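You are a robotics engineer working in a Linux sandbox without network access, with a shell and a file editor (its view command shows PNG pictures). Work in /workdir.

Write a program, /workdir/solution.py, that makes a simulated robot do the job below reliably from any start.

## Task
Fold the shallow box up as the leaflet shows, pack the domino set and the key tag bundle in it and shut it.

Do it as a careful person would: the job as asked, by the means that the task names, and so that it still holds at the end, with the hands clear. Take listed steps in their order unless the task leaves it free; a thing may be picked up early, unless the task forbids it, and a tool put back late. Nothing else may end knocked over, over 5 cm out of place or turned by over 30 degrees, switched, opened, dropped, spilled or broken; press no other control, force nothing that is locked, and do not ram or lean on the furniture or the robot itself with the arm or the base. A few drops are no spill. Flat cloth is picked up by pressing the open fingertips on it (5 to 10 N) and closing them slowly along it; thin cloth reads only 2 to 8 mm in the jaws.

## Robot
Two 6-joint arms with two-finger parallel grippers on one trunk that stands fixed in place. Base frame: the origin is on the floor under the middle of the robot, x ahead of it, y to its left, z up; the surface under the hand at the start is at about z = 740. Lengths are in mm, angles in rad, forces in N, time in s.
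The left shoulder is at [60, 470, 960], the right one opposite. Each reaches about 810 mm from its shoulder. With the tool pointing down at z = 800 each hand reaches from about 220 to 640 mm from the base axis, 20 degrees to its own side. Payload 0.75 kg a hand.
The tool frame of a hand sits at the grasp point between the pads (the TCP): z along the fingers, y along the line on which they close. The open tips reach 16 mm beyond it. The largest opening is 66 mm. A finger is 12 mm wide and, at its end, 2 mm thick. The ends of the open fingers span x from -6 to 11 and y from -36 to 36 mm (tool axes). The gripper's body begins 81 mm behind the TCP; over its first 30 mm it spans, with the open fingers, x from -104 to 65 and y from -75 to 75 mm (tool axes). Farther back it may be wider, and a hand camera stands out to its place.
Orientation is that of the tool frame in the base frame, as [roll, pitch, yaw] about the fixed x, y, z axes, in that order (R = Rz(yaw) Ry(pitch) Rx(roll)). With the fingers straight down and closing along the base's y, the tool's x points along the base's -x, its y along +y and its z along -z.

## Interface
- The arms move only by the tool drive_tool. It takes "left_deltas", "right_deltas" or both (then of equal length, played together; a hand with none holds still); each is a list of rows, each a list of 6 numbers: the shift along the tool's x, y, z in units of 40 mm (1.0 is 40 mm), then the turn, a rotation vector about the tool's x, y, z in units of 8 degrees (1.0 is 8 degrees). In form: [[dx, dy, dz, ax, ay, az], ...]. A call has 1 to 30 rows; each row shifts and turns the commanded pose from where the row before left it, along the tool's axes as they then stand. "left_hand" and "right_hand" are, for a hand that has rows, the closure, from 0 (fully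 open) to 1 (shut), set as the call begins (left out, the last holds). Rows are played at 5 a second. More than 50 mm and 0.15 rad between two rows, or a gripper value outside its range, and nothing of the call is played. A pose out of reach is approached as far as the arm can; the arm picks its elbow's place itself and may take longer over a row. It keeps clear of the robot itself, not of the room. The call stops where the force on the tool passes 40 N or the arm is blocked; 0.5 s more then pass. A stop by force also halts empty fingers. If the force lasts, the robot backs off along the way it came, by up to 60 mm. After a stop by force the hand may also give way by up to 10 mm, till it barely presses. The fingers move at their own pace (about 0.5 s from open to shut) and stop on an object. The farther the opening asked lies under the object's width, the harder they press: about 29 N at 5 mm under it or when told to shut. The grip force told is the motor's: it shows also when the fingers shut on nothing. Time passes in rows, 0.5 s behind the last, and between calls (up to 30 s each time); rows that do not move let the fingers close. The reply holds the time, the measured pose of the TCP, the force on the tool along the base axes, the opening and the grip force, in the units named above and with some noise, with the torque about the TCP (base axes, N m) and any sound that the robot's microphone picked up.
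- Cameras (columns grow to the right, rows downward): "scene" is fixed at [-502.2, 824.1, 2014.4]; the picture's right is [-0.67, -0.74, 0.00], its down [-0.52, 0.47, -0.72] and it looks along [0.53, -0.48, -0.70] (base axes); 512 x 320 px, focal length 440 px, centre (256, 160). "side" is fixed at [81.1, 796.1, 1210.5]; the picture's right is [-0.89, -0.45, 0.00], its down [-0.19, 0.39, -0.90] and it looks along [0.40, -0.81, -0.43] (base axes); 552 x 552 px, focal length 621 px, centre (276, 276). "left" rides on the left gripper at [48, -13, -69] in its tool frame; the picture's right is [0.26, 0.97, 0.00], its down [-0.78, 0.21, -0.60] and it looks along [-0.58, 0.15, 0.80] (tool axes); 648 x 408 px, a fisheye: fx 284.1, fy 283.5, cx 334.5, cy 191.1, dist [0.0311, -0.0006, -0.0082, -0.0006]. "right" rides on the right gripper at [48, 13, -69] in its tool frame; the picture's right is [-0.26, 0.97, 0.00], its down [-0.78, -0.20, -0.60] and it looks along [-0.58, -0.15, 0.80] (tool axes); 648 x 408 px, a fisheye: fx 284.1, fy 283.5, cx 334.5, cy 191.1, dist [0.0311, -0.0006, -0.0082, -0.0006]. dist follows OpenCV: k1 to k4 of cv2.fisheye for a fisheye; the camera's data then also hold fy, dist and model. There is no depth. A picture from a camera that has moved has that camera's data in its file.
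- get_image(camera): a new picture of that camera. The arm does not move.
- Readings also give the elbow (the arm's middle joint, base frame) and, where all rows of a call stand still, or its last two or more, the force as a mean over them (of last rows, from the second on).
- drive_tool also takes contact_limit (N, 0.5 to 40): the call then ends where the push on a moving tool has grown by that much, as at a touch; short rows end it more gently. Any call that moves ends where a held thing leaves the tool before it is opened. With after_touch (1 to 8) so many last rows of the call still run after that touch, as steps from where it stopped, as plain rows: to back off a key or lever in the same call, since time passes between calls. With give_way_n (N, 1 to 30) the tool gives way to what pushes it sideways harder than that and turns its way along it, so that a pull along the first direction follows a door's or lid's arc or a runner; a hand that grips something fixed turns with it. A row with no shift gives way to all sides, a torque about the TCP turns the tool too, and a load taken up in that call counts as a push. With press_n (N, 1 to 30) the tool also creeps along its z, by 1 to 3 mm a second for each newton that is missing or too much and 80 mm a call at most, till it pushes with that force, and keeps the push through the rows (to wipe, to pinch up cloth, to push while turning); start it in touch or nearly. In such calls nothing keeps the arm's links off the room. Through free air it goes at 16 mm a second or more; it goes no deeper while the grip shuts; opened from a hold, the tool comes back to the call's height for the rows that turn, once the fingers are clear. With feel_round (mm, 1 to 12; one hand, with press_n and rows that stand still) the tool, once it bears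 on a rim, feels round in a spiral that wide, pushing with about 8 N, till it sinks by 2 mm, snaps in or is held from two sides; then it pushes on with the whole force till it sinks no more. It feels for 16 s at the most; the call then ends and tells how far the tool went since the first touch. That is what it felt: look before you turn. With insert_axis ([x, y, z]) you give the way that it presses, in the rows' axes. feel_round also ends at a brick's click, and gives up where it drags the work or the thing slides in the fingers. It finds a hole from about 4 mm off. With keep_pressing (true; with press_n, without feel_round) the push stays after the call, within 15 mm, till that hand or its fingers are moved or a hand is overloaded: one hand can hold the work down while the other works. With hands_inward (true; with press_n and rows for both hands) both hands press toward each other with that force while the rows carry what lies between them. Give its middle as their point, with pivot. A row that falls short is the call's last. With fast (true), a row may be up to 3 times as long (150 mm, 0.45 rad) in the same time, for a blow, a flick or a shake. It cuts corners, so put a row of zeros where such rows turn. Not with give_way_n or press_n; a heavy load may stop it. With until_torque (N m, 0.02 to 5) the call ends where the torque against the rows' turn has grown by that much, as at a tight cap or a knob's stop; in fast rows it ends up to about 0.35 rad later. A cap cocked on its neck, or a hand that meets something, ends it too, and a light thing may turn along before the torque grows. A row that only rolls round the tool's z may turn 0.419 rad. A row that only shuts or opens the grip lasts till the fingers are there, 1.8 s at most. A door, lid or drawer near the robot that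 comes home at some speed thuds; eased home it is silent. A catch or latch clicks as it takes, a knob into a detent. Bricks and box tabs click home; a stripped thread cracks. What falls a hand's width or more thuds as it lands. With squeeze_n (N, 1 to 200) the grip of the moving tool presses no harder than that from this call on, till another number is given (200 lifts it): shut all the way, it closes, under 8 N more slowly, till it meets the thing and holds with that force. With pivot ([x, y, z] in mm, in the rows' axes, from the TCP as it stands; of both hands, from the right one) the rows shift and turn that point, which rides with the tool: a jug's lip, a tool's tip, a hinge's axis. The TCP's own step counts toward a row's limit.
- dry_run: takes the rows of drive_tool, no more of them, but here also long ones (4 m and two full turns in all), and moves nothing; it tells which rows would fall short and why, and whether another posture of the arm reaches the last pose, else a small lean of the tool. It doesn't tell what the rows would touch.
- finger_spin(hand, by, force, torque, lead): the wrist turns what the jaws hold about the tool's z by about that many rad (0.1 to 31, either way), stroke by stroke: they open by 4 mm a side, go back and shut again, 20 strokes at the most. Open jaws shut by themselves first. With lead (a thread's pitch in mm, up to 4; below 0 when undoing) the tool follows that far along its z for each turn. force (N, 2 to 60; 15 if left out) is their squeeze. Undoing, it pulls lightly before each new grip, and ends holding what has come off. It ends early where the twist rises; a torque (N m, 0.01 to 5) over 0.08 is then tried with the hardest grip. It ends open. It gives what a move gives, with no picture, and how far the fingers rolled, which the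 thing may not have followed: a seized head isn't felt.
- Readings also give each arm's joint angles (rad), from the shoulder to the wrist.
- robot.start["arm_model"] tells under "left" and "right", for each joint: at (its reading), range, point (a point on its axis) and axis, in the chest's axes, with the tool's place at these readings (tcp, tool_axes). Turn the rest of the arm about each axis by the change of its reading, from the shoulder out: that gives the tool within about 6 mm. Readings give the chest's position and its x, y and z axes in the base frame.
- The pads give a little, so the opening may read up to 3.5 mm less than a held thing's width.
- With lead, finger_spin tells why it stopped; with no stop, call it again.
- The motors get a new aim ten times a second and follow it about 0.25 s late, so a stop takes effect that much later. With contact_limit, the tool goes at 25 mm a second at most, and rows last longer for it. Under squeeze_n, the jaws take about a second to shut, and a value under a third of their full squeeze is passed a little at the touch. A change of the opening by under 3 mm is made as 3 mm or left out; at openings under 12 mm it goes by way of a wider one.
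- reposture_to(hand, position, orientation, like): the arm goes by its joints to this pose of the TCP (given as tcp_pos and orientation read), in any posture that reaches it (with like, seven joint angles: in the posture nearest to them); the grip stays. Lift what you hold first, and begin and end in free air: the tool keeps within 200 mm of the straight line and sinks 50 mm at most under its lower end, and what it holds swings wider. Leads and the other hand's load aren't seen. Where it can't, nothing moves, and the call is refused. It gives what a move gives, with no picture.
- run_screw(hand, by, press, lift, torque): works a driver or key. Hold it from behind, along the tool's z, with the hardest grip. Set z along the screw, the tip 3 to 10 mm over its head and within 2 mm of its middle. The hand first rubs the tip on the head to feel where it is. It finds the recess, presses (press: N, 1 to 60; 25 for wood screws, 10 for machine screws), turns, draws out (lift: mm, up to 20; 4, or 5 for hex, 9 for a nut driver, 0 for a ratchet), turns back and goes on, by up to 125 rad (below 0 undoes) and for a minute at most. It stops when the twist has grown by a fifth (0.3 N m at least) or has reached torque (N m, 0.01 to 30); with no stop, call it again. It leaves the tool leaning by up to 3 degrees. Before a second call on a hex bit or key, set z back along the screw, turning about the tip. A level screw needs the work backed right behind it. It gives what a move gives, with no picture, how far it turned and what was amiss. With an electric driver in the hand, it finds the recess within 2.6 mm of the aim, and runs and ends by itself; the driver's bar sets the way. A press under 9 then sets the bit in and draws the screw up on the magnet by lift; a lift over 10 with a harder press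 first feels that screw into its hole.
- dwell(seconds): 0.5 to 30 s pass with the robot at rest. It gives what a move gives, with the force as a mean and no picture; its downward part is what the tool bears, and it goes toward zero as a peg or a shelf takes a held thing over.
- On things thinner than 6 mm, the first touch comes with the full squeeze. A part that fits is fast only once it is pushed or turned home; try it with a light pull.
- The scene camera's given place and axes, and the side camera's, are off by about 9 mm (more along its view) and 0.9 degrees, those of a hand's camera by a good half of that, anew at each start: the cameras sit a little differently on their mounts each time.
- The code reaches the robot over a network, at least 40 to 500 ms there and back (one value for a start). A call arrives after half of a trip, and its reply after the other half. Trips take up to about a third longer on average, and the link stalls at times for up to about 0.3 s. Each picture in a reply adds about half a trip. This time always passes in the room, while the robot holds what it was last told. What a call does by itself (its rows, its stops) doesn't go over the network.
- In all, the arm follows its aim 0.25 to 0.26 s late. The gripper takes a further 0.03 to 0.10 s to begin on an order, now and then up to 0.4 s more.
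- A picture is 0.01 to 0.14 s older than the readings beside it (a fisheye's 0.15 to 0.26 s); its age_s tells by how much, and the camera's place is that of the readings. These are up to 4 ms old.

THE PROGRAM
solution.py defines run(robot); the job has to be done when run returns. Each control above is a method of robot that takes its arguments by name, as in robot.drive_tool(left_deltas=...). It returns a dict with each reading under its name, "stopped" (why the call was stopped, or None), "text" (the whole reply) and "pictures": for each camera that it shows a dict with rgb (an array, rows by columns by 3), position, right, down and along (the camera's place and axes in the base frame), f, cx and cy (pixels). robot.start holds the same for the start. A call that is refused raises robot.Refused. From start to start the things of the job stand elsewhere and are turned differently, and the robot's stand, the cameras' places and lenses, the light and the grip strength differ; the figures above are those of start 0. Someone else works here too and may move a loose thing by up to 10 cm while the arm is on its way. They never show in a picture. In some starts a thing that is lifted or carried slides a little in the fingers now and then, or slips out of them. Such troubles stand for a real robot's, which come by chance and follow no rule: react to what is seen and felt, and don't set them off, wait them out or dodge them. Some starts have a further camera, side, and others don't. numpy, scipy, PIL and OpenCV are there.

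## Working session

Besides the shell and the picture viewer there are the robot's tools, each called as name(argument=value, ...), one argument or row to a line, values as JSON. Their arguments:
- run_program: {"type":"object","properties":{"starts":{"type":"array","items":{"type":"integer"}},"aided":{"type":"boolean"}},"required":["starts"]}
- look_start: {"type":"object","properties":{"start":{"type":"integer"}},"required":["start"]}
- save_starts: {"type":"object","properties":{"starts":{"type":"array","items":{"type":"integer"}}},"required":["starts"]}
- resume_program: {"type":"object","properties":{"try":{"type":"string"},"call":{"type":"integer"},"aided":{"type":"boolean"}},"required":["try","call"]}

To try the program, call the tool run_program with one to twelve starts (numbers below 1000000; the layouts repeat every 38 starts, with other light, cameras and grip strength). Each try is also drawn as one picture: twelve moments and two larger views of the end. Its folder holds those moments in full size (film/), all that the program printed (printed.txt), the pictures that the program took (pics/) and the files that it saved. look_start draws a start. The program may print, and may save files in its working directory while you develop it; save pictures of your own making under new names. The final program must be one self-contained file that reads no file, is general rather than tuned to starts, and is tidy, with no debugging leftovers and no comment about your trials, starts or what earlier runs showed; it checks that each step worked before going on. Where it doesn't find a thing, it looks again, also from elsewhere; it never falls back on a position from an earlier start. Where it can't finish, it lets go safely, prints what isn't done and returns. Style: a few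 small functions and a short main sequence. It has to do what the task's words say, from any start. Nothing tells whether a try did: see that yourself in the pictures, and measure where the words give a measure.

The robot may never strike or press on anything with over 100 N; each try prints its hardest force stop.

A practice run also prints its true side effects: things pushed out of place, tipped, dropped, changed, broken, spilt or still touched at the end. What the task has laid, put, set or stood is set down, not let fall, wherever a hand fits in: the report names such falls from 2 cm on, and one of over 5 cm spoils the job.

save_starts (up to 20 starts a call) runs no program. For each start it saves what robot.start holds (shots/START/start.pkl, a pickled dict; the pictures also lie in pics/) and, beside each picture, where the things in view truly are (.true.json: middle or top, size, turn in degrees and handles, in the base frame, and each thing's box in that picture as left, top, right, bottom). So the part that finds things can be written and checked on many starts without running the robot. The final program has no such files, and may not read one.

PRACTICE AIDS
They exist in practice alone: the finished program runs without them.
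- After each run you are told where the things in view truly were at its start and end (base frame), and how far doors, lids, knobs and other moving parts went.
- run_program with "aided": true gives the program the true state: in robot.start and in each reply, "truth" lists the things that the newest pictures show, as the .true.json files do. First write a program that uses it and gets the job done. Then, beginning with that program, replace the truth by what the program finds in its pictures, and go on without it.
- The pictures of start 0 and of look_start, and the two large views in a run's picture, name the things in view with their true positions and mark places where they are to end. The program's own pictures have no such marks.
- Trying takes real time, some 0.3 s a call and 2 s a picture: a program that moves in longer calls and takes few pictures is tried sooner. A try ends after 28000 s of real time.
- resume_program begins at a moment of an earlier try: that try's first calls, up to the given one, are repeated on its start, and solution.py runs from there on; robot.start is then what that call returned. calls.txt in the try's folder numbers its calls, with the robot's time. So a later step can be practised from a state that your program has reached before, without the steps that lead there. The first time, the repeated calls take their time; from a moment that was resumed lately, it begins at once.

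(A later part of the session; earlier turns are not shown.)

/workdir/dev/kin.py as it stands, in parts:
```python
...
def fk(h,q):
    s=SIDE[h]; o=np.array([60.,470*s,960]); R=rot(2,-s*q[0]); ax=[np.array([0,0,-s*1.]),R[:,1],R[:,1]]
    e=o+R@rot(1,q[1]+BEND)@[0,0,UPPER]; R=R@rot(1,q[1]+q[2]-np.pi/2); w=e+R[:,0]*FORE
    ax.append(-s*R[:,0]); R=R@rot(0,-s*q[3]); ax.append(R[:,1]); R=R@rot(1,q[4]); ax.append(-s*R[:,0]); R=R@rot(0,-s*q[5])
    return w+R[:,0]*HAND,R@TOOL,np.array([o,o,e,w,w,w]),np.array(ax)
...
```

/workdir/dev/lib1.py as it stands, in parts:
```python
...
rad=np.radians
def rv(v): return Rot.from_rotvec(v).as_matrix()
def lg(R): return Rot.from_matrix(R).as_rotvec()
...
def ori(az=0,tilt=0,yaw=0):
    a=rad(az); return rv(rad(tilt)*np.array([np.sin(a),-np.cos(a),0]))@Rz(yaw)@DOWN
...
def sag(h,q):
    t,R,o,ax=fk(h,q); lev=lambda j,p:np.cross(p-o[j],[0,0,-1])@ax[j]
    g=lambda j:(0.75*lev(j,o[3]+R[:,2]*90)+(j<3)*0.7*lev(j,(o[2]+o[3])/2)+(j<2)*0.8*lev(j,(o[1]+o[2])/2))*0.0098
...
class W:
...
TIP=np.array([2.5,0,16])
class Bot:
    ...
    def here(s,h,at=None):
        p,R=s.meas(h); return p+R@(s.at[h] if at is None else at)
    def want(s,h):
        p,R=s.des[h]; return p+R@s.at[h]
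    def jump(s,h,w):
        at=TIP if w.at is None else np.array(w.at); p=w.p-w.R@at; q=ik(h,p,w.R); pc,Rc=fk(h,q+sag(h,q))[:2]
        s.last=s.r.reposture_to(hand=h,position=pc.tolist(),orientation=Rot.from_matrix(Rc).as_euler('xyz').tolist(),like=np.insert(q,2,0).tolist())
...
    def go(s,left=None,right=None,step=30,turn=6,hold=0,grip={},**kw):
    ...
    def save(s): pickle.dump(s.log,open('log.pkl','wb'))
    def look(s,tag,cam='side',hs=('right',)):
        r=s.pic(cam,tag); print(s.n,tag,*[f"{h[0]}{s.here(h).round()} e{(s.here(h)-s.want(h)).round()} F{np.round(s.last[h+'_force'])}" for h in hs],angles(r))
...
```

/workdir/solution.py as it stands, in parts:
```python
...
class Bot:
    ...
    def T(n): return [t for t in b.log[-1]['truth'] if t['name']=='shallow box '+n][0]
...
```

run_program(
  starts=[0],
  aided=true,
)

```text
start 0: the program ran to its end; ended at 115 s after 50 calls; force stops 0; side effects: flat box is still touched; picture: runs/014_start0/film.png
truly, at the start (base frame, mm): shallow box middle [425.0, 19.0, 741.0], turned -1.0 degrees; domino set middle [440.0, -317.0, 753.0], turned -164.0 degrees; shallow box inside top [425.0, 21.0, 743.0], turned -1.0 degrees; key tag bundle middle [505.0, 373.0, 752.0], turned 163.0 degrees; shallow box left front ear middle [321.0, -86.0, 741.0], turned to -0.0 degrees (shut 90.0, open 0.0); shallow box front wall middle [423.0, -87.0, 741.0], turned to -0.0 degrees (shut 90.0, open 0.0); shallow box wall top middle [422.0, -116.0, 741.0], turned to -0.0 degrees (shut 90.0, open 0.0); shallow box inner wall middle [421.0, -144.0, 741.0], turned to 0.0 degrees (shut 90.0, open 0.0); shallow box left side middle [323.0, 22.0, 741.0], turned to -0.0 degrees (shut 90.0, open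 0.0); shallow box right front ear middle [524.0, -90.0, 741.0], turned to -0.0 degrees (shut 90.0, open 0.0); shallow box left back ear middle [326.0, 128.0, 741.0], turned to 0.0 degrees (shut 90.0, open 0.0); shallow box right side middle [527.0, 17.0, 741.0], turned to -0.0 degrees (shut 90.0, open 0.0); shallow box back wall middle [427.0, 126.0, 741.0], turned to -0.0 degrees (shut 90.0, open 0.0); shallow box left lid wing middle [339.0, 233.0, 741.0], turned to 0.0 degrees (shut 90.0, open 0.0); shallow box lid middle [430.0, 228.0, 741.0], turned to 0.0 degrees (shut 90.0, open 0.0); shallow box right back ear middle [529.0, 123.0, 741.0], turned to 0.0 degrees (shut 90.0, open 0.0)
truly, at the end (base frame, mm): shallow box middle [431.0, 26.0, 741.0], turned 2.0 degrees; domino set middle [440.0, -317.0, 753.0], turned -164.0 degrees; shallow box inside top [431.0, 28.0, 743.0], turned 2.0 degrees; key tag bundle middle [505.0, 373.0, 752.0], turned 163.0 degrees; shallow box back wall middle [427.0, 133.0, 741.0], turned to 0.0 degrees (shut 90.0, open 0.0); shallow box left side middle [329.0, 22.0, 744.0], turned to 6.6 degrees (shut 90.0, open 0.0); shallow box left front ear middle [334.0, -85.0, 744.0], turned to -0.0 degrees (shut 90.0, open 0.0); shallow box left back ear middle [326.0, 129.0, 745.0], turned to 1.3 degrees (shut 90.0, open 0.0); shallow box right back ear middle [528.0, 136.0, 742.0], turned to 1.3 degrees (shut 90.0, open 0.0); shallow box right side middle [532.0, 30.0, 741.0], turned to 0.0 degrees (shut 90.0, open 0.0); shallow box front wall middle [435.0, -80.0, 742.0], turned to 0.0 degrees (shut 90.0, open 0.0); shallow box lid middle [423.0, 234.0, 742.0], turned to -0.0 degrees (shut 90.0, open 0.0); shallow box wall top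 middle [436.0, -109.0, 742.0], turned to -0.0 degrees (shut 90.0, open 0.0); shallow box left lid wing middle [331.0, 234.0, 742.0], turned to 0.0 degrees (shut 90.0, open 0.0); shallow box right lid wing middle [514.0, 241.0, 742.0], turned to 0.0 degrees (shut 90.0, open 0.0); shallow box inner wall middle [437.0, -137.0, 742.0], turned to -0.0 degrees (shut 90.0, open 0.0)
truly, parts that move: shallow box left front ear turns from 90 (shut) to 0 (open) degrees: -0 at the start, -0 to -0 on the way, -0 at the end; shallow box front wall turns from 90 (shut) to 0 (open) degrees: -0 at the start, -0 to -0 on the way, 0 at the end; shallow box wall top turns from 90 (shut) to 0 (open) degrees: -0 at the start, -0 to -0 on the way, -0 at the end; shallow box inner wall turns from 90 (shut) to 0 (open) degrees: 0 at the start, 0 to 0 on the way, -0 at the end; shallow box left side turns from 90 (shut) to 0 (open) degrees: -0 at the start, -0 to 25.8 on the way, 6.6 at the end; shallow box right front ear turns from 90 (shut) to 0 (open) degrees: -0 at the start, -0 to -0 on the way, -0 at the end; shallow box left back ear turns from 90 (shut) to 0 (open) degrees: 0 at the start, 0 to 3.8 on the way, 1.3 at the end; shallow box right side turns from 90 (shut) to 0 (open) degrees: -0 at the start, -0 to -0 on the way, 0 at the end
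7 under r[300 -15 729] e[-0 0 1] F[-2 -3 1]  box[424  20 741] -1 0
9 up r[300 -14 740] e[-4 1 -2] F[0 2 -4] LS5 box[424  21 741] -1 0
11 up r[300 -14 741] e[-7 1 -4] F[-2 -1 -4] LS6 box[424  21 741] -1 0
13 up r[301 -14 742] e[-7 1 -6] F[-2 1 -4] LS8 box[424  21 742] -1 0
15 up r[301 -14 749] e[-9 1 -6] F[-3 1 -5] BW2 LBE1 LS10 RBE2 box[424  21 744] -1 2
17 up r[301 -13 754] e[-11 2 -8] F[-3 0 -6] BW4 LBE3 LS12 RBE4 box[424  21 747] -1 4
19 at 45 r[302 -12 759] e[-19 3 -9] F[-4 0 -6] BW5 LBE4 LS14 RBE5 box[424  21 748] -1 5
21 back r[302 -14 747] e[-8 1 -1] F[-3 -0 -1] BW2 LBE1 LS8 RBE1 box[425  22 744] -1 2
23 at 70 r[314 -14 766] e[-21 1 -10] F[-8 -4 -3] BW4 LBE2 LS26 RBE4 box[432  26 747] 2 4
25 back r[310 -14 750] e[-0 1 2] F[1 0 2] LBE1 LS8 RBE1 box[432  26 741] 2 0
27 at 90 r[347 -15 780] e[-1 0 1] F[-2 -4 1] LBE1 LS8 RBE1 box[432  26 741] 2 0
29 back r[310 -14 750] e[-0 1 2] F[1 1 1] LBE1 LS8 RBE1 box[432  26 741] 2 0
31 at 110 r[360 -14 778] e[-1 1 2] F[-2 -2 1] LBE1 LS7 RBE1 box[432  26 741] 2 0
33 back r[310 -14 750] e[-1 1 3] F[-0 0 1] LBE1 LS7 RBE1 box[431  26 741] 2 0
35 at 130 r[371 -14 771] e[-2 1 1] F[-0 -1 0] LBE1 LS7 RBE1 box[431  26 741] 2 0
37 back r[311 -16 749] e[0 -1 2] F[1 1 2] LBE1 LS7 RBE1 box[431  26 741] 2 0
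39 at 150 r[379 -14 762] e[-2 1 2] F[-2 -2 1] LBE1 LS7 RBE1 box[431  26 741] 2 0
42 back r[309 -14 749] e[-1 1 1] F[0 1 1] LBE1 LS7 RBE1 box[431  26 741] 2 0
45 at 170 r[383 -15 750] e[-2 0 2] F[-2 -3 1] LBE1 LS7 RBE1 box[431  26 741] 2 0
48 back r[309 -14 749] e[-2 1 1] F[0 -0 1] LBE1 LS7 RBE1 box[431  26 741] 2 0
50 later LBE1 LS7 RBE1 box[431  26 741] 2 0
```

```bash
cd /workdir && ls dev tools runs && cat dev/kin.py dev/lib1.py
```

```text
dev:
cam.py
e1.py
e2.py
e3.py
e4.py
e5.py
e6.py
e7.py
e8.py
e9.py
kin.py
lib0.py
lib1.py

runs:
003_start0
004_start0
005_start0
006_start0
006_start3
007_start0
008_start0
009_start0
010_start0
011_start0
012_start0
013_start0
014_start0

tools:
geom.py
ls_starts.py
plot.py
sheet.py
templ.py
templ2.py
import numpy as np
from scipy.spatial.transform import Rotation as Rot
SIDE={'left':1,'right':-1}
UPPER,FORE,HAND,BEND=305.9,300.,199.8,0.1974
QLO=np.array([-3.05,-1.81,0.035,-3.05,-1.83,-3.05]); QHI=np.array([3.05,1.22,3.1,3.05,2.19,3.05])
def rot(i,a):
    c,s=np.cos(a),np.sin(a); R=np.eye(3); j,k=(i+1)%3,(i+2)%3
    R[j,j]=R[k,k]=c; R[k,j]=s; R[j,k]=-s; return R
TOOL=np.array([[0,0,1.],[0,1,0],[-1,0,0]])
def fk(h,q):
    s=SIDE[h]; o=np.array([60.,470*s,960]); R=rot(2,-s*q[0]); ax=[np.array([0,0,-s*1.]),R[:,1],R[:,1]]
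    e=o+R@rot(1,q[1]+BEND)@[0,0,UPPER]; R=R@rot(1,q[1]+q[2]-np.pi/2); w=e+R[:,0]*FORE
    ax.append(-s*R[:,0]); R=R@rot(0,-s*q[3]); ax.append(R[:,1]); R=R@rot(1,q[4]); ax.append(-s*R[:,0]); R=R@rot(0,-s*q[5])
    return w+R[:,0]*HAND,R@TOOL,np.array([o,o,e,w,w,w]),np.array(ax)
def jac(h,q,p=None):
    t,R,o,ax=fk(h,q); return np.r_[np.cross(ax,(t if p is None else p)-o).T,ax.T]
def ik(h,p,R,near=None):
    s=SIDE[h]; w=p-R[:,2]*HAND-[60,470*s,960]; d=np.linalg.norm(w)
    if d>UPPER+FORE-1: return None
    q0=-s*np.arctan2(w[1],w[0]); up=np.pi/2-np.arctan2(w[2],np.hypot(w[0],w[1]))-np.arccos((UPPER**2+d*d-FORE**2)/(2*UPPER*d))
    q1=up-BEND; q2=np.pi-np.arccos((UPPER**2+FORE**2-d*d)/(2*UPPER*FORE))+BEND
    M=(rot(2,-s*q0)@rot(1,q1+q2-np.pi/2)).T@R@TOOL.T
    b=np.arccos(np.clip(M[0,0],-1,1)); a=-s*np.arctan2(M[1,0],-M[2,0]); c=-s*np.arctan2(M[0,1],M[0,2])
    wr=lambda x:(x+np.pi)%(2*np.pi)-np.pi
    Q=np.array([[q0,q1,q2,a,b,c],[q0,q1,q2,wr(a+np.pi),-b,wr(c+np.pi)]])
    return Q[0] if near is None else Q[np.abs(Q-near).sum(1).argmin()]
def joints(r,h): return np.delete(r[h+'_joint angles'],2)
import numpy as np, pickle, os, time
rad=np.radians
def rv(v): return Rot.from_rotvec(v).as_matrix()
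def lg(R): return Rot.from_matrix(R).as_rotvec()
def Rz(a): return rv([0,0,rad(a)])
DOWN=np.diag([-1.,1,-1])
def ori(az=0,tilt=0,yaw=0):
    a=rad(az); return rv(rad(tilt)*np.array([np.sin(a),-np.cos(a),0]))@Rz(yaw)@DOWN
KP=np.array([50,300,280,25,200,15]); FRIC=np.array([2.6,12.8,6.5,3.5,3.8,2])/1000
def sag(h,q):
    t,R,o,ax=fk(h,q); lev=lambda j,p:np.cross(p-o[j],[0,0,-1])@ax[j]
    g=lambda j:(0.75*lev(j,o[3]+R[:,2]*90)+(j<3)*0.7*lev(j,(o[2]+o[3])/2)+(j<2)*0.8*lev(j,(o[1]+o[2])/2))*0.0098
    return np.array([0,-.0032*g(1),-.0022*g(2),0,0,0])
class W:
    "tool point `at` is at p, tool axes R, pushing with F"
    def __init__(s,p,R=None,at=None,F=(0,0,0)): s.p=np.array(p,float); s.R=R; s.at=at; s.F=np.array(F,float)
TIP=np.array([2.5,0,16])
class Bot:
    def __init__(s,robot):
        s.r=robot; s.last=robot.start; s.log=[]; s.n=0; s.cmd={}; s.des={}; s.sg={}; s.F={}; s.at={}; s.q={}; s.v={}
    def meas(s,h):
        return np.array(s.last[h+'_tcp_pos']),Rot.from_euler('xyz',s.last[h+'_orientation']).as_matrix()
    def here(s,h,at=None):
        p,R=s.meas(h); return p+R@(s.at[h] if at is None else at)
    def want(s,h):
        p,R=s.des[h]; return p+R@s.at[h]
    def jump(s,h,w):
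        at=TIP if w.at is None else np.array(w.at); p=w.p-w.R@at; q=ik(h,p,w.R); pc,Rc=fk(h,q+sag(h,q))[:2]
        s.last=s.r.reposture_to(hand=h,position=pc.tolist(),orientation=Rot.from_matrix(Rc).as_euler('xyz').tolist(),like=np.insert(q,2,0).tolist())
        s.cmd[h]=(pc,Rc); s.des[h]=(p,w.R); s.sg[h]=np.zeros(6); s.F[h]=np.zeros(3); s.at[h]=at; s.q[h]=s.v[h]=q; s.rec()
    def go(s,left=None,right=None,step=30,turn=6,hold=0,grip={},**kw):
        w={h:(list(v) if isinstance(v,list) else [v]) for h,v in(('left',left),('right',right)) if v is not None}
        m=max(len(v) for v in w.values()); n=np.ones(m,int); seg={}
        for h,v in w.items():
            v+=[v[-1]]*(m-len(v)); (p,R),F,at=s.des[h],s.F[h],s.at[h]; seg[h]=[]
            for i,x in enumerate(v):
                R1=R if x.R is None else x.R; at=at if x.at is None else np.array(x.at); a=p+R@at; t=lg(R.T@R1)
                n[i]=max(n[i],np.ceil(np.linalg.norm(x.p-a)/step),np.ceil(np.degrees(np.linalg.norm(t))/turn))
                seg[h].append((a,x.p,R,t,at,F,x.F)); p,R,F=x.p-R1@at,R1,x.F
            s.at[h]=at
        rows={}
        for h in w:
            rows[h]=[]; (pc,Rc),q,sg=s.cmd[h],s.q[h],s.sg[h]
            for (a,b,R0,t,at,F0,F1),k in zip(seg[h],n):
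                for f in np.arange(1,k+1)/k:
                    R=R0@rv(t*f); x=a+(b-a)*f; p=x-R@at; F=F0+(F1-F0)*f; q1=ik(h,p,R,q)
                    assert q1 is not None and (q1>QLO).all() and (q1<QHI).all() and abs(q1-q).max()<.6,(h,x,q,q1)
                    q=q1; v=q+jac(h,q,x)[:3].T@F/1000/KP; sg=np.clip(sg+(v-s.v.get(h,v))/.002,-1,1); s.v[h]=v
                    p2,R2=fk(h,v+sag(h,q)+sg*FRIC)[:2]
                    rows[h].append([float(v) for v in (*(Rc.T@(p2-pc)/40),*(np.degrees(lg(Rc.T@R2))/8))]); pc,Rc=p2,R2
            s.cmd[h]=(pc,Rc); s.q[h]=q; s.sg[h]=sg; s.des[h]=(p,R); s.F[h]=F; rows[h]+=[[0.]*6]*hold
        for i in range(0,n.sum()+hold,30):
            a={h+'_deltas':r[i:i+30] for h,r in rows.items()}
            a.update({h+'_hand':g for h,g in grip.items()})
            s.last=s.r.drive_tool(**a,**kw)
            assert 'out of reach' not in s.last['text'],s.last['text'][-400:]
            if s.last['stopped']:
                if 'changed by' not in s.last['stopped']: print('STOP',s.n,s.last['stopped'][:90])
                for h in w: s.cmd[h]=s.des[h]=s.meas(h); s.q[h]=joints(s.last,h); s.F[h]=np.zeros(3)
                s.rec(); break
            s.rec()
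        return s.last
    def rec(s,**k):
        s.n+=1
        s.log.append(dict(n=s.n,**{a:dict(getattr(s,a)) for a in('cmd','des','sg','F','at','q','v')},r={k:v for k,v in s.last.items() if k not in('pictures','arm_model')},**k))
    def resume(s,run,n):
        l=pickle.load(open(f'/workdir/runs/{run}/log.pkl','rb'))[n-1]; s.last=l['r']
        for a in('cmd','des','sg','F','at','q','v'): setattr(s,a,l[a])
        s.log=[{}]*n; s.n=n
    def pic(s,cam,tag=''):
        r=s.r.get_image(camera=cam); s.rec(pic=r['pictures'][cam],cam=cam,tag=tag,truth=r.get('truth')); return r
    def save(s): pickle.dump(s.log,open('log.pkl','wb'))
    def look(s,tag,cam='side',hs=('right',)):
        r=s.pic(cam,tag); print(s.n,tag,*[f"{h[0]}{s.here(h).round()} e{(s.here(h)-s.want(h)).round()} F{np.round(s.last[h+'_force'])}" for h in hs],angles(r))
def angles(r):
    ab=lambda n:''.join(w[0] for w in n.split()[2:]).upper() if n!='shallow box lid' else 'lid'
    o={ab(t['name']):round(t['now']) for t in r['truth'] if 'now' in t}
    b=[t for t in r['truth'] if t['name']=='shallow box']
    return ' '.join(f'{k}{v}' for k,v in sorted(o.items()) if abs(v)>0)+(f" box{np.array(b[0]['centre'],int)} {b[0]['yaw']:.0f} {b[0]['tilt']}" if b else '')
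np.set_printoptions(suppress=True,formatter={'float':lambda v:f'{v:g}'})
```

View /workdir/start0/pics/000_side.png

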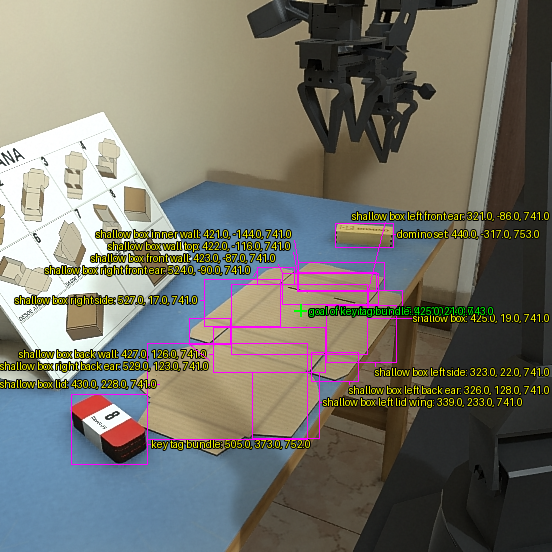

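```bash
cd /workdir && cat dev/e9.py && cat dev/cam.py tools/sheet.py tools/geom.py tools/plot.py && cat runs/014_start0/printed.txt | tail -30 && cat shots/0/pics/000_side.true.json | head -c 3500
```

```text
def run(robot):
    b=Bot(robot)
    def T(n): return [t for t in b.log[-1]['truth'] if t['name']=='shallow box '+n][0]
    try:
        RL=ori(-80,35,-80); RR=ori(0,30,90); LOW=[2.5,35,16]
        b.jump('left',W([425,85,800],RL)); b.jump('right',W([300,-15,800],RR,LOW))
        b.go(left=W([425,85,760]),right=W([290,-15,770]),grip={'left':1},hold=1)
        b.go(left=W([425,85,747]),step=6); b.go(left=W(b.here('left'),F=[0,0,-15]),step=6,hold=1)
        b.go(right=[W([286,-15,750]),W([286,-15,728]),W([300,-15,728])],step=5); b.look('under','right')
        c=[348,0]; z=741
        arc=lambda a,r:W([c[0]-r*np.cos(rad(a)),-15,z+r*np.sin(rad(a))])
        b.go(right=[W([302,-15,735]),W([304,-15,742])],step=3); b.look('up','right')
        for a in (5,10,20,30): b.go(right=arc(a,41),step=3); b.look('up','right')
        for a in (45,70,90,110,130,150,170):
            b.go(right=[arc(x,38) for x in range(30,a+1,5)],step=6,hold=2); b.look(f'at {a}','side')
            b.go(right=[arc(x,38) for x in range(a,9,-5)],step=6,hold=2); b.look('back','side')
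        b.last=robot.dwell(seconds=20); b.rec(); b.look('later','side',())
    finally: b.save()
import numpy as np, cv2
from scipy.spatial.transform import Rotation as Rot
def campose(p): return np.array(p['position'],float),np.array([p['right'],p['down'],p['along']]).T
def proj(p,X):
    "X in camera axes"
    X=np.asarray(X,float)
    if 'dist' in p:
        r=np.hypot(X[...,0],X[...,1])+1e-9; t=np.arctan2(r,X[...,2]); k=p['dist']; t2=t*t
        s=t*(1+t2*(k[0]+t2*(k[1]+t2*(k[2]+t2*k[3]))))/r
    else: s=1/X[...,2]
    return np.stack([p['f']*X[...,0]*s+p['cx'],p.get('fy',p['f'])*X[...,1]*s+p['cy']],-1)
def rect(p,pose,c,yaw,z=743,lim=(-150,150,-210,350),k=3):
    u,v=np.meshgrid(np.arange(lim[0],lim[1],1/k),np.arange(lim[2],lim[3],1/k),indexing='ij')
    a=np.radians(yaw); X=np.stack([c[0]+u*np.cos(a)-v*np.sin(a),c[1]+u*np.sin(a)+v*np.cos(a),u*0+z],-1)
    q=proj(p,(X-pose[0])@pose[1]).astype('f4')
    return cv2.remap(p['rgb'],q[...,0],q[...,1],cv2.INTER_CUBIC)
import sys,pickle,glob,numpy as np
from PIL import Image, ImageDraw
def sheet(run,sel=None,nc=3,w=520,out='v/a.png',crop=None,cams=None):
    d=sorted(glob.glob(f'runs/{run}*'))[-1]; L=pickle.load(open(d+'/log.pkl','rb'))
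    P=[l for l in L if 'pic' in l and (sel is None or l['n'] in sel) and (cams is None or l['cam'] in cams)]
    h=w*408//648; im=Image.new('RGB',(w*nc,h*-(-len(P)//nc)))
    for i,l in enumerate(P):
        a=Image.fromarray(l['pic']['rgb'])
        if l['cam'] in('left','right'): a=a.rotate(180)
        elif l['cam']=='side': a=a.crop(crop or (90,170,490,422))
        a=a.resize((w,h),Image.LANCZOS); ImageDraw.Draw(a).text((3,3),f"{l['n']} {l['tag']}",fill='yellow',font_size=14); im.paste(a,(w*(i%nc),h*(i//nc)))
    im.save(out)
if __name__=='__main__': sheet(sys.argv[1],**eval('dict('+' '.join(sys.argv[2:])+')'))
import json,glob,pickle,numpy as np,collections
def truth(s):
    th={}
    for f in glob.glob(f'shots/{s}/pics/*.true.json'):
        for t in json.load(open(f))['things']: th[t['name'].replace('shallow box ','')]=t
    return th
if __name__=='__main__':
  acc=collections.defaultdict(list)
  for s in range(38):
    th=truth(s); c=np.array(th['shallow box']['centre'])
    if 'lid' not in th or 'inner wall' not in th: continue
    v=np.array(th['lid']['centre'])-th['inner wall']['centre']; v/=np.linalg.norm(v); u=np.array([v[1],-v[0],0]); M=np.array([u,v,[0,0,1]])
    for n,t in th.items():
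        if 'moves' in t:
            acc[n].append(np.r_[(M@(t['pivot']-c))[:2],(M@(t['centre']-c))[:2],(M@(t.get('handles',[c])[0]-c))[:2],(M@t['axis'])[:2]])
    acc['inside'].append(np.r_[(M@(th['inside']['top']-c))[:2]]) if 'inside' in th else 0
  for n in sorted(acc): print(n.ljust(18),len(acc[n]),np.mean(acc[n],0).round(1),np.std(acc[n],0).max().round(2))
import numpy as np, cv2
COL=[(200,0,0),(0,0,220),(0,150,0),(0,150,220),(180,0,180),(90,90,90)]
def panel(series,w=400,h=260,title='',line=True):
    im=np.full((h,w,3),255,'u1'); X=np.concatenate([s[0] for s in series]); Y=np.concatenate([s[1] for s in series])
    x0,x1,y0,y1=X.min(),X.max()+1e-9,Y.min(),Y.max()+1e-9
    f=lambda x,y:(int(35+(x-x0)/(x1-x0)*(w-45)),int(h-20-(y-y0)/(y1-y0)*(h-40)))
    if y0<0<y1: cv2.line(im,f(x0,0),f(x1,0),(200,200,200))
    for s,c in zip(series,COL*5):
        p=[f(x,y) for x,y in zip(*s)]
        if line: cv2.polylines(im,[np.array(p)],False,c,1,cv2.LINE_AA)
        for q in p: cv2.circle(im,q,2,c,-1)
    T=lambda t,p:cv2.putText(im,t,p,0,.4,(0,0,0),1,cv2.LINE_AA)
    T(title,(60,12));T(f'{y1:.1f}',(0,24));T(f'{y0:.1f}',(0,h-20));T(f'{x0:.1f}',(30,h-4));T(f'{x1:.1f}',(w-45,h-4)); return im
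def grid(P,nc,out='v/a.png'):
    P=P+[P[0]*0+255]*(-len(P)%nc); cv2.imwrite(out,np.vstack([np.hstack(P[i:i+nc]) for i in range(0,len(P),nc)]))
7 under r[300 -15 729] e[-0 0 1] F[-2 -3 1]  box[424  20 741] -1 0
9 up r[300 -14 740] e[-4 1 -2] F[0 2 -4] LS5 box[424  21 741] -1 0
11 up r[300 -14 741] e[-7 1 -4] F[-2 -1 -4] LS6 box[424  21 741] -1 0
13 up r[301 -14 742] e[-7 1 -6] F[-2 1 -4] LS8 box[424  21 742] -1 0
15 up r[301 -14 749] e[-9 1 -6] F[-3 1 -5] BW2 LBE1 LS10 RBE2 box[424  21 744] -1 2
17 up r[301 -13 754] e[-11 2 -8] F[-3 0 -6] BW4 LBE3 LS12 RBE4 box[424  21 747] -1 4
19 at 45 r[302 -12 759] e[-19 3 -9] F[-4 0 -6] BW5 LBE4 LS14 RBE5 box[424  21 748] -1 5
21 back r[302 -14 747] e[-8 1 -1] F[-3 -0 -1] BW2 LBE1 LS8 RBE1 box[425  22 744] -1 2
23 at 70 r[314 -14 766] e[-21 1 -10] F[-8 -4 -3] BW4 LBE2 LS26 RBE4 box[432  26 747] 2 4
25 back r[310 -14 750] e[-0 1 2] F[1 0 2] LBE1 LS8 RBE1 box[432  26 741] 2 0
27 at 90 r[347 -15 780] e[-1 0 1] F[-2 -4 1] LBE1 LS8 RBE1 box[432  26 741] 2 0
29 back r[310 -14 750] e[-0 1 2] F[1 1 1] LBE1 LS8 RBE1 box[432  26 741] 2 0
31 at 110 r[360 -14 778] e[-1 1 2] F[-2 -2 1] LBE1 LS7 RBE1 box[432  26 741] 2 0
33 back r[310 -14 750] e[-1 1 3] F[-0 0 1] LBE1 LS7 RBE1 box[431  26 741] 2 0
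35 at 130 r[371 -14 771] e[-2 1 1] F[-0 -1 0] LBE1 LS7 RBE1 box[431  26 741] 2 0
37 back r[311 -16 749] e[0 -1 2] F[1 1 2] LBE1 LS7 RBE1 box[431  26 741] 2 0
39 at 150 r[379 -14 762] e[-2 1 2] F[-2 -2 1] LBE1 LS7 RBE1 box[431  26 741] 2 0
42 back r[309 -14 749] e[-1 1 1] F[0 1 1] LBE1 LS7 RBE1 box[431  26 741] 2 0
45 at 170 r[383 -15 750] e[-2 0 2] F[-2 -3 1] LBE1 LS7 RBE1 box[431  26 741] 2 0
48 back r[309 -14 749] e[-2 1 1] F[0 -0 1] LBE1 LS7 RBE1 box[431  26 741] 2 0
50 later LBE1 LS7 RBE1 box[431  26 741] 2 0
{"time_s": 0.0, "things": [{"name": "shallow box", "centre": [425.0, 19.0, 741.0], "size": [153.0, 163.0, 3.0], "yaw": -1.0, "tilt": 0, "foot_top_z": [740.0, 743.0], "box": [231, 284, 367, 354]}, {"name": "domino set", "centre": [440.0, -317.0, 753.0], "size": [110.0, 45.0, 26.0], "yaw": -164.0, "tilt": 0, "foot_top_z": [740.0, 766.0], "box": [335, 223, 393, 247]}, {"name": "shallow box inside", "top": [425.0, 21.0, 743.0], "size": [126.0, 126.0], "yaw": -1.0}, {"name": "key tag bundle", "centre": [505.0, 373.0, 752.0], "size": [100.0, 40.0, 25.0], "yaw": 163.0, "tilt": 0, "foot_top_z": [740.0, 765.0], "box": [71, 394, 147, 464]}, {"name": "shallow box left front ear", "centre": [321.0, -86.0, 741.0], "handles": [[331.0, -109.0, 741.0]], "moves": "turns", "axis": [-1.0, 0.02, 0.0], "pivot": [321.0, -56.0, 741.0], "now": -0.0, "shut_open": [90.0, 0.0], "box": [368, 290, 402, 311]}, {"name": "shallow box front wall", "centre": [423.0, -87.0, 741.0], "moves": "turns", "axis": [-1.0, 0.02, 0.0], "pivot": [423.0, -62.0, 741.0], "now": -0.0, "shut_open": [90.0, 0.0], "box": [282, 273, 378, 304]}, {"name": "shallow box wall top", "centre": [422.0, -116.0, 741.0], "moves": "turns", "axis": [-1.0, 0.02, 0.0], "pivot": [422.0, -112.0, 741.0], "now": -0.0, "shut_open": [90.0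, 0.0], "box": [297, 272, 376, 291]}, {"name": "shallow box inner wall", "centre": [421.0, -144.0, 741.0], "handles": [[421.0, -160.0, 741.0]], "moves": "turns", "axis": [-1.0, 0.02, 0.0], "pivot": [422.0, -119.0, 741.0], "now": 0.0, "shut_open": [90.0, 0.0], "box": [298, 262, 384, 290]}, {"name": "shallow box left side", "centre": [323.0, 22.0, 741.0], "moves": "turns", "axis": [0.02, 1.0, 0.0], "pivot": [348.0, 21.0, 741.0], "now": -0.0, "shut_open": [90.0, 0.0], "box": [326, 305, 396, 362]}, {"name": "shallow box right front ear", "centre": [524.0, -90.0, 741.0], "handles": [[519.0, -113.0, 741.0]], "moves": "turns", "axis": [-1.0, 0.02, 0.0], "pivot": [525.0, -61.0, 741.0], "now": -0.0, "shut_open": [90.0, 0.0], "box": [257, 267, 294, 284]}, {"name": "shallow box left back ear", "centre": [326.0, 128.0, 741.0], "handles": [[336.0, 149.0, 741.0]], "moves": "turns", "axis": [1.0, -0.02, 0.0], "pivot": [325.0, 100.0, 741.0], "now": 0.0, "shut_open": [90.0, 0.0], "box": [311, 352, 358, 381]}, {"name": "shallow box right side", "centre": [527.0, 17.0, 741.0], "moves": "turns", "axis": [-0.02, -1.0, 0.0], "pivot": [501.0, 18.0, 741.0], "now": -0.0, "shut_open": [90.0, 0.0], "box": [204, 279, 280, 326]}, {"name": "shallow box back wall", "centre": [427.0, 126.0, 741.0], "moves": "turns", "axis": [1.0, -0.02, 0.0], "pivot": [427.0, 101.0, 741.0], "now": -0.0, "shut_open": [90.0, 0.0], "box": [213, 327, 325, 372]}, {"name": "shallow box left lid wing", "centre": [339.0, 233.0, 741.0], "handles": [[324.0, 245.0, 741.0]], "moves": "turns", "axis": [0.02, 1.0, 0.0], "pivot": [358.0, 229.0, 741.0], "now": 0.0, "shut_open": [90.0, 0.0], "box": [252, 372, 319, 438]}, {"name": "shallow box lid", "centre": [430.0, 228.0, 741.0], "moves": "turns", "axis": [1.0, -0.02, 0.0], "pivot": [428.0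, 151.0, 741.0], "now": 0.0, "shut_open": [90.0, 0.0], "box": [147, 343, 307, 439]}, {"name": "shallow box right back ear", "centre": [529.0, 123.0, 741.0], "handles": [[525.0, 145.0, 741.0]], "moves": "turns", "axis": [1.0, -0.02, 0.0], "pivot": [529.0, 95.0, 741.0], "now": 0.0, "shut_open": [90.0, 0.0], "box": [189, 318, 230, 344]}]}
```

```bash
cd /workdir && cat > dev/e10.py <<'EOF'
def pinchR(e,a,lean,sgn=1):
    z=-(np.cos(rad(lean))*e+np.sin(rad(lean))*a); y=sgn*np.cross(e,a); return np.array([np.cross(y,z),y,z]).T
def run(robot):
    b=Bot(robot)
    try:
        RL=ori(-80,35,-80); LOW=[2.5,35,16]
        E=lambda t:np.array([-np.cos(rad(t)),0,np.sin(rad(t))]); A=np.array([0,-1.,0])
        P=lambda t,lean=0:pinchR(E(t),A,lean,-1)
        print(P(50).round(2),ori(0,40,90).round(2))
        b.jump('left',W([425,60,800],RL)); b.jump('right',W([285,-25,800],P(50),LOW))
        b.go(left=W([425,60,760]),grip={'left':1},hold=1)
        b.go(left=W([425,60,747]),step=6); b.go(left=W(b.here('left'),F=[0,0,-10]),step=6,hold=1)
        p=b.want('left'); b.go(left=W(p+[-18,0,0],F=[-3,0,-10]),step=4,hold=1); b.go(left=[W(p+[-18,0,30]),W([425,160,860])]); b.look('dragged','side')
        b.go(right=[W([280,-25,760]),W([274,-25,750]),W([278,-25,724]),W([296,-25,724])],step=6); b.look('under','right')
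        b.go(right=[W([302,-25,735]),W([308,-25,760])],step=4); b.look('up','side')
        for g in (.2,.4,.6,.8,1):
            b.go(right=W([310,-25,765],at=[2.5,35*(1-g),16]),grip={'right':g},hold=1); b.look(f'g{g}','side'); print(b.last['right_width'])
        c=np.array([333,-25,741.5])
        arc=lambda t,lean=0:W(c+33*E(t),P(t,lean),TIP)
        b.go(right=arc(50),step=4); b.look('50','side')
    finally: b.save()
EOF
cat dev/kin.py dev/lib1.py dev/e10.py > solution.py
```

```text
(no output)
```

run_program(
  starts=[0],
  aided=true,
)

```text
start 0: the program crashed; ended at 10 s after 7 calls; force stops 0; side effects: flat box is still touched; picture: runs/015_start0/film.png
truly, at the start (base frame, mm): shallow box middle [425.0, 19.0, 741.0], turned -1.0 degrees; domino set middle [440.0, -317.0, 753.0], turned -164.0 degrees; shallow box inside top [425.0, 21.0, 743.0], turned -1.0 degrees; key tag bundle middle [505.0, 373.0, 752.0], turned 163.0 degrees; shallow box left front ear middle [321.0, -86.0, 741.0], turned to -0.0 degrees (shut 90.0, open 0.0); shallow box front wall middle [423.0, -87.0, 741.0], turned to -0.0 degrees (shut 90.0, open 0.0); shallow box wall top middle [422.0, -116.0, 741.0], turned to -0.0 degrees (shut 90.0, open 0.0); shallow box inner wall middle [421.0, -144.0, 741.0], turned to 0.0 degrees (shut 90.0, open 0.0); shallow box left side middle [323.0, 22.0, 741.0], turned to -0.0 degrees (shut 90.0, open 0.0); shallow box right front ear middle [524.0, -90.0, 741.0], turned to -0.0 degrees (shut 90.0, open 0.0); shallow box left back ear middle [326.0, 128.0, 741.0], turned to 0.0 degrees (shut 90.0, open 0.0); shallow box right side middle [527.0, 17.0, 741.0], turned to -0.0 degrees (shut 90.0, open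 0.0); shallow box back wall middle [427.0, 126.0, 741.0], turned to -0.0 degrees (shut 90.0, open 0.0); shallow box left lid wing middle [339.0, 233.0, 741.0], turned to 0.0 degrees (shut 90.0, open 0.0); shallow box lid middle [430.0, 228.0, 741.0], turned to 0.0 degrees (shut 90.0, open 0.0); shallow box right back ear middle [529.0, 123.0, 741.0], turned to 0.0 degrees (shut 90.0, open 0.0)
truly, at the end (base frame, mm): shallow box middle [407.0, 21.0, 741.0], turned -2.0 degrees; domino set middle [440.0, -317.0, 753.0], turned -164.0 degrees; shallow box inside top [407.0, 23.0, 743.0], turned -2.0 degrees; key tag bundle middle [505.0, 373.0, 752.0], turned 163.0 degrees; shallow box back wall middle [410.0, 128.0, 741.0], turned to 0.0 degrees (shut 90.0, open 0.0); shallow box left side middle [305.0, 24.0, 742.0], turned to 0.0 degrees (shut 90.0, open 0.0); shallow box left back ear middle [308.0, 130.0, 742.0], turned to 0.0 degrees (shut 90.0, open 0.0); shallow box right side middle [508.0, 18.0, 742.0], turned to 0.0 degrees (shut 90.0, open 0.0); shallow box left front ear middle [302.0, -83.0, 742.0], turned to 0.0 degrees (shut 90.0, open 0.0); shallow box right back ear middle [511.0, 125.0, 742.0], turned to 0.0 degrees (shut 90.0, open 0.0); shallow box front wall middle [404.0, -85.0, 742.0], turned to 0.0 degrees (shut 90.0, open 0.0); shallow box lid middle [413.0, 229.0, 741.0], turned to -0.0 degrees (shut 90.0, open 0.0); shallow box wall top middle [403.0, -114.0, 742.0], turned to 0.0 degrees (shut 90.0, open 0.0); shallow box right front ear middle [505.0, -89.0, 742.0], turned to 0.0 degrees (shut 90.0, open 0.0); shallow box left lid wing middle [322.0, 235.0, 742.0], turned to 0.0 degrees (shut 90.0, open 0.0); shallow box inner wall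 middle [402.0, -142.0, 742.0], turned to 0.0 degrees (shut 90.0, open 0.0)
truly, parts that move: shallow box left front ear turns from 90 (shut) to 0 (open) degrees: -0 at the start, -0 to -0 on the way, 0 at the end; shallow box front wall turns from 90 (shut) to 0 (open) degrees: -0 at the start, -0 to -0 on the way, 0 at the end; shallow box wall top turns from 90 (shut) to 0 (open) degrees: -0 at the start, -0 to -0 on the way, 0 at the end; shallow box inner wall turns from 90 (shut) to 0 (open) degrees: 0 at the start, 0 to 0 on the way, 0 at the end; shallow box left side turns from 90 (shut) to 0 (open) degrees: -0 at the start, -0 to -0 on the way, 0 at the end; shallow box right front ear turns from 90 (shut) to 0 (open) degrees: -0 at the start, -0 to -0 on the way, 0 at the end; shallow box left back ear turns from 90 (shut) to 0 (open) degrees: 0 at the start, 0 to 0 on the way, 0 at the end; shallow box right side turns from 90 (shut) to 0 (open) degrees: -0 at the start, -0 to -0 on the way, 0 at the end
[[0 -0.77 0.64]
 [-1 -0 -0]
 [0 -0.64 -0.77]] [[-0 -0.77 0.64]
 [-1 0 0]
 [-0 -0.64 -0.77]]
Traceback (most recent call last):
  File "solution.py", line 120, in run
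    p=b.want('left'); b.go(left=W(p+[-18,0,0],F=[-3,0,-10]),step=4,hold=1); b.go(left=[W(p+[-18,0,30]),W([425,160,860])]); b.look('dragged','side')
                                                                            ~~~~^^^^^^^^^^^^^^^^^^^^^^^^^^^^^^^^^^^^^^^^^
  File "solution.py", line 82, in go
    s.last=s.r.drive_tool(**a,**kw)
           ~~~~~~~~~~~~~~^^^^^^^^^^
Refused: row 1 steps farther than a row can; nothing moved
```

```bash
cd /workdir && python - <<'EOF'
s=open('dev/lib1.py').read()
s=s.replace("""            rows[h]=[]; (pc,Rc),q,sg=s.cmd[h],s.q[h],s.sg[h]""","""            rows[h]=[s.cmd[h]]; q,sg=s.q[h],s.sg[h]""")
s=s.replace("""                    p2,R2=fk(h,v+sag(h,q)+sg*FRIC)[:2]
                    rows[h].append([float(v) for v in (*(Rc.T@(p2-pc)/40),*(np.degrees(lg(Rc.T@R2))/8))]); pc,Rc=p2,R2
            s.cmd[h]=(pc,Rc); s.q[h]=q; s.sg[h]=sg; s.des[h]=(p,R); s.F[h]=F; rows[h]+=[[0.]*6]*hold
        for i in range(0,n.sum()+hold,30):""","""                    rows[h].append(fk(h,v+sag(h,q)+sg*FRIC)[:2])
            s.cmd[h]=rows[h][-1]; s.q[h]=q; s.sg[h]=sg; s.des[h]=(p,R); s.F[h]=F
        D={h:[(R0.T@(p1-p0),lg(R0.T@R1)) for (p0,R0),(p1,R1) in zip(r,r[1:])] for h,r in rows.items()}
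        K=np.max([[np.ceil(max(np.linalg.norm(d)/48,np.linalg.norm(t)/.145,.01)) for d,t in r] for r in D.values()],0).astype(int)
        rows={h:[np.r_[rv(-t*j/k)@d/40/k,np.degrees(t)/8/k].tolist() for (d,t),k in zip(r,K) for j in range(k)]+[[0.]*6]*hold for h,r in D.items()}
        for i in range(0,K.sum()+hold,30):""")
open('dev/lib1.py','w').write(s)
EOF
cat dev/kin.py dev/lib1.py dev/e10.py > solution.py
```

```text
(no output)
```

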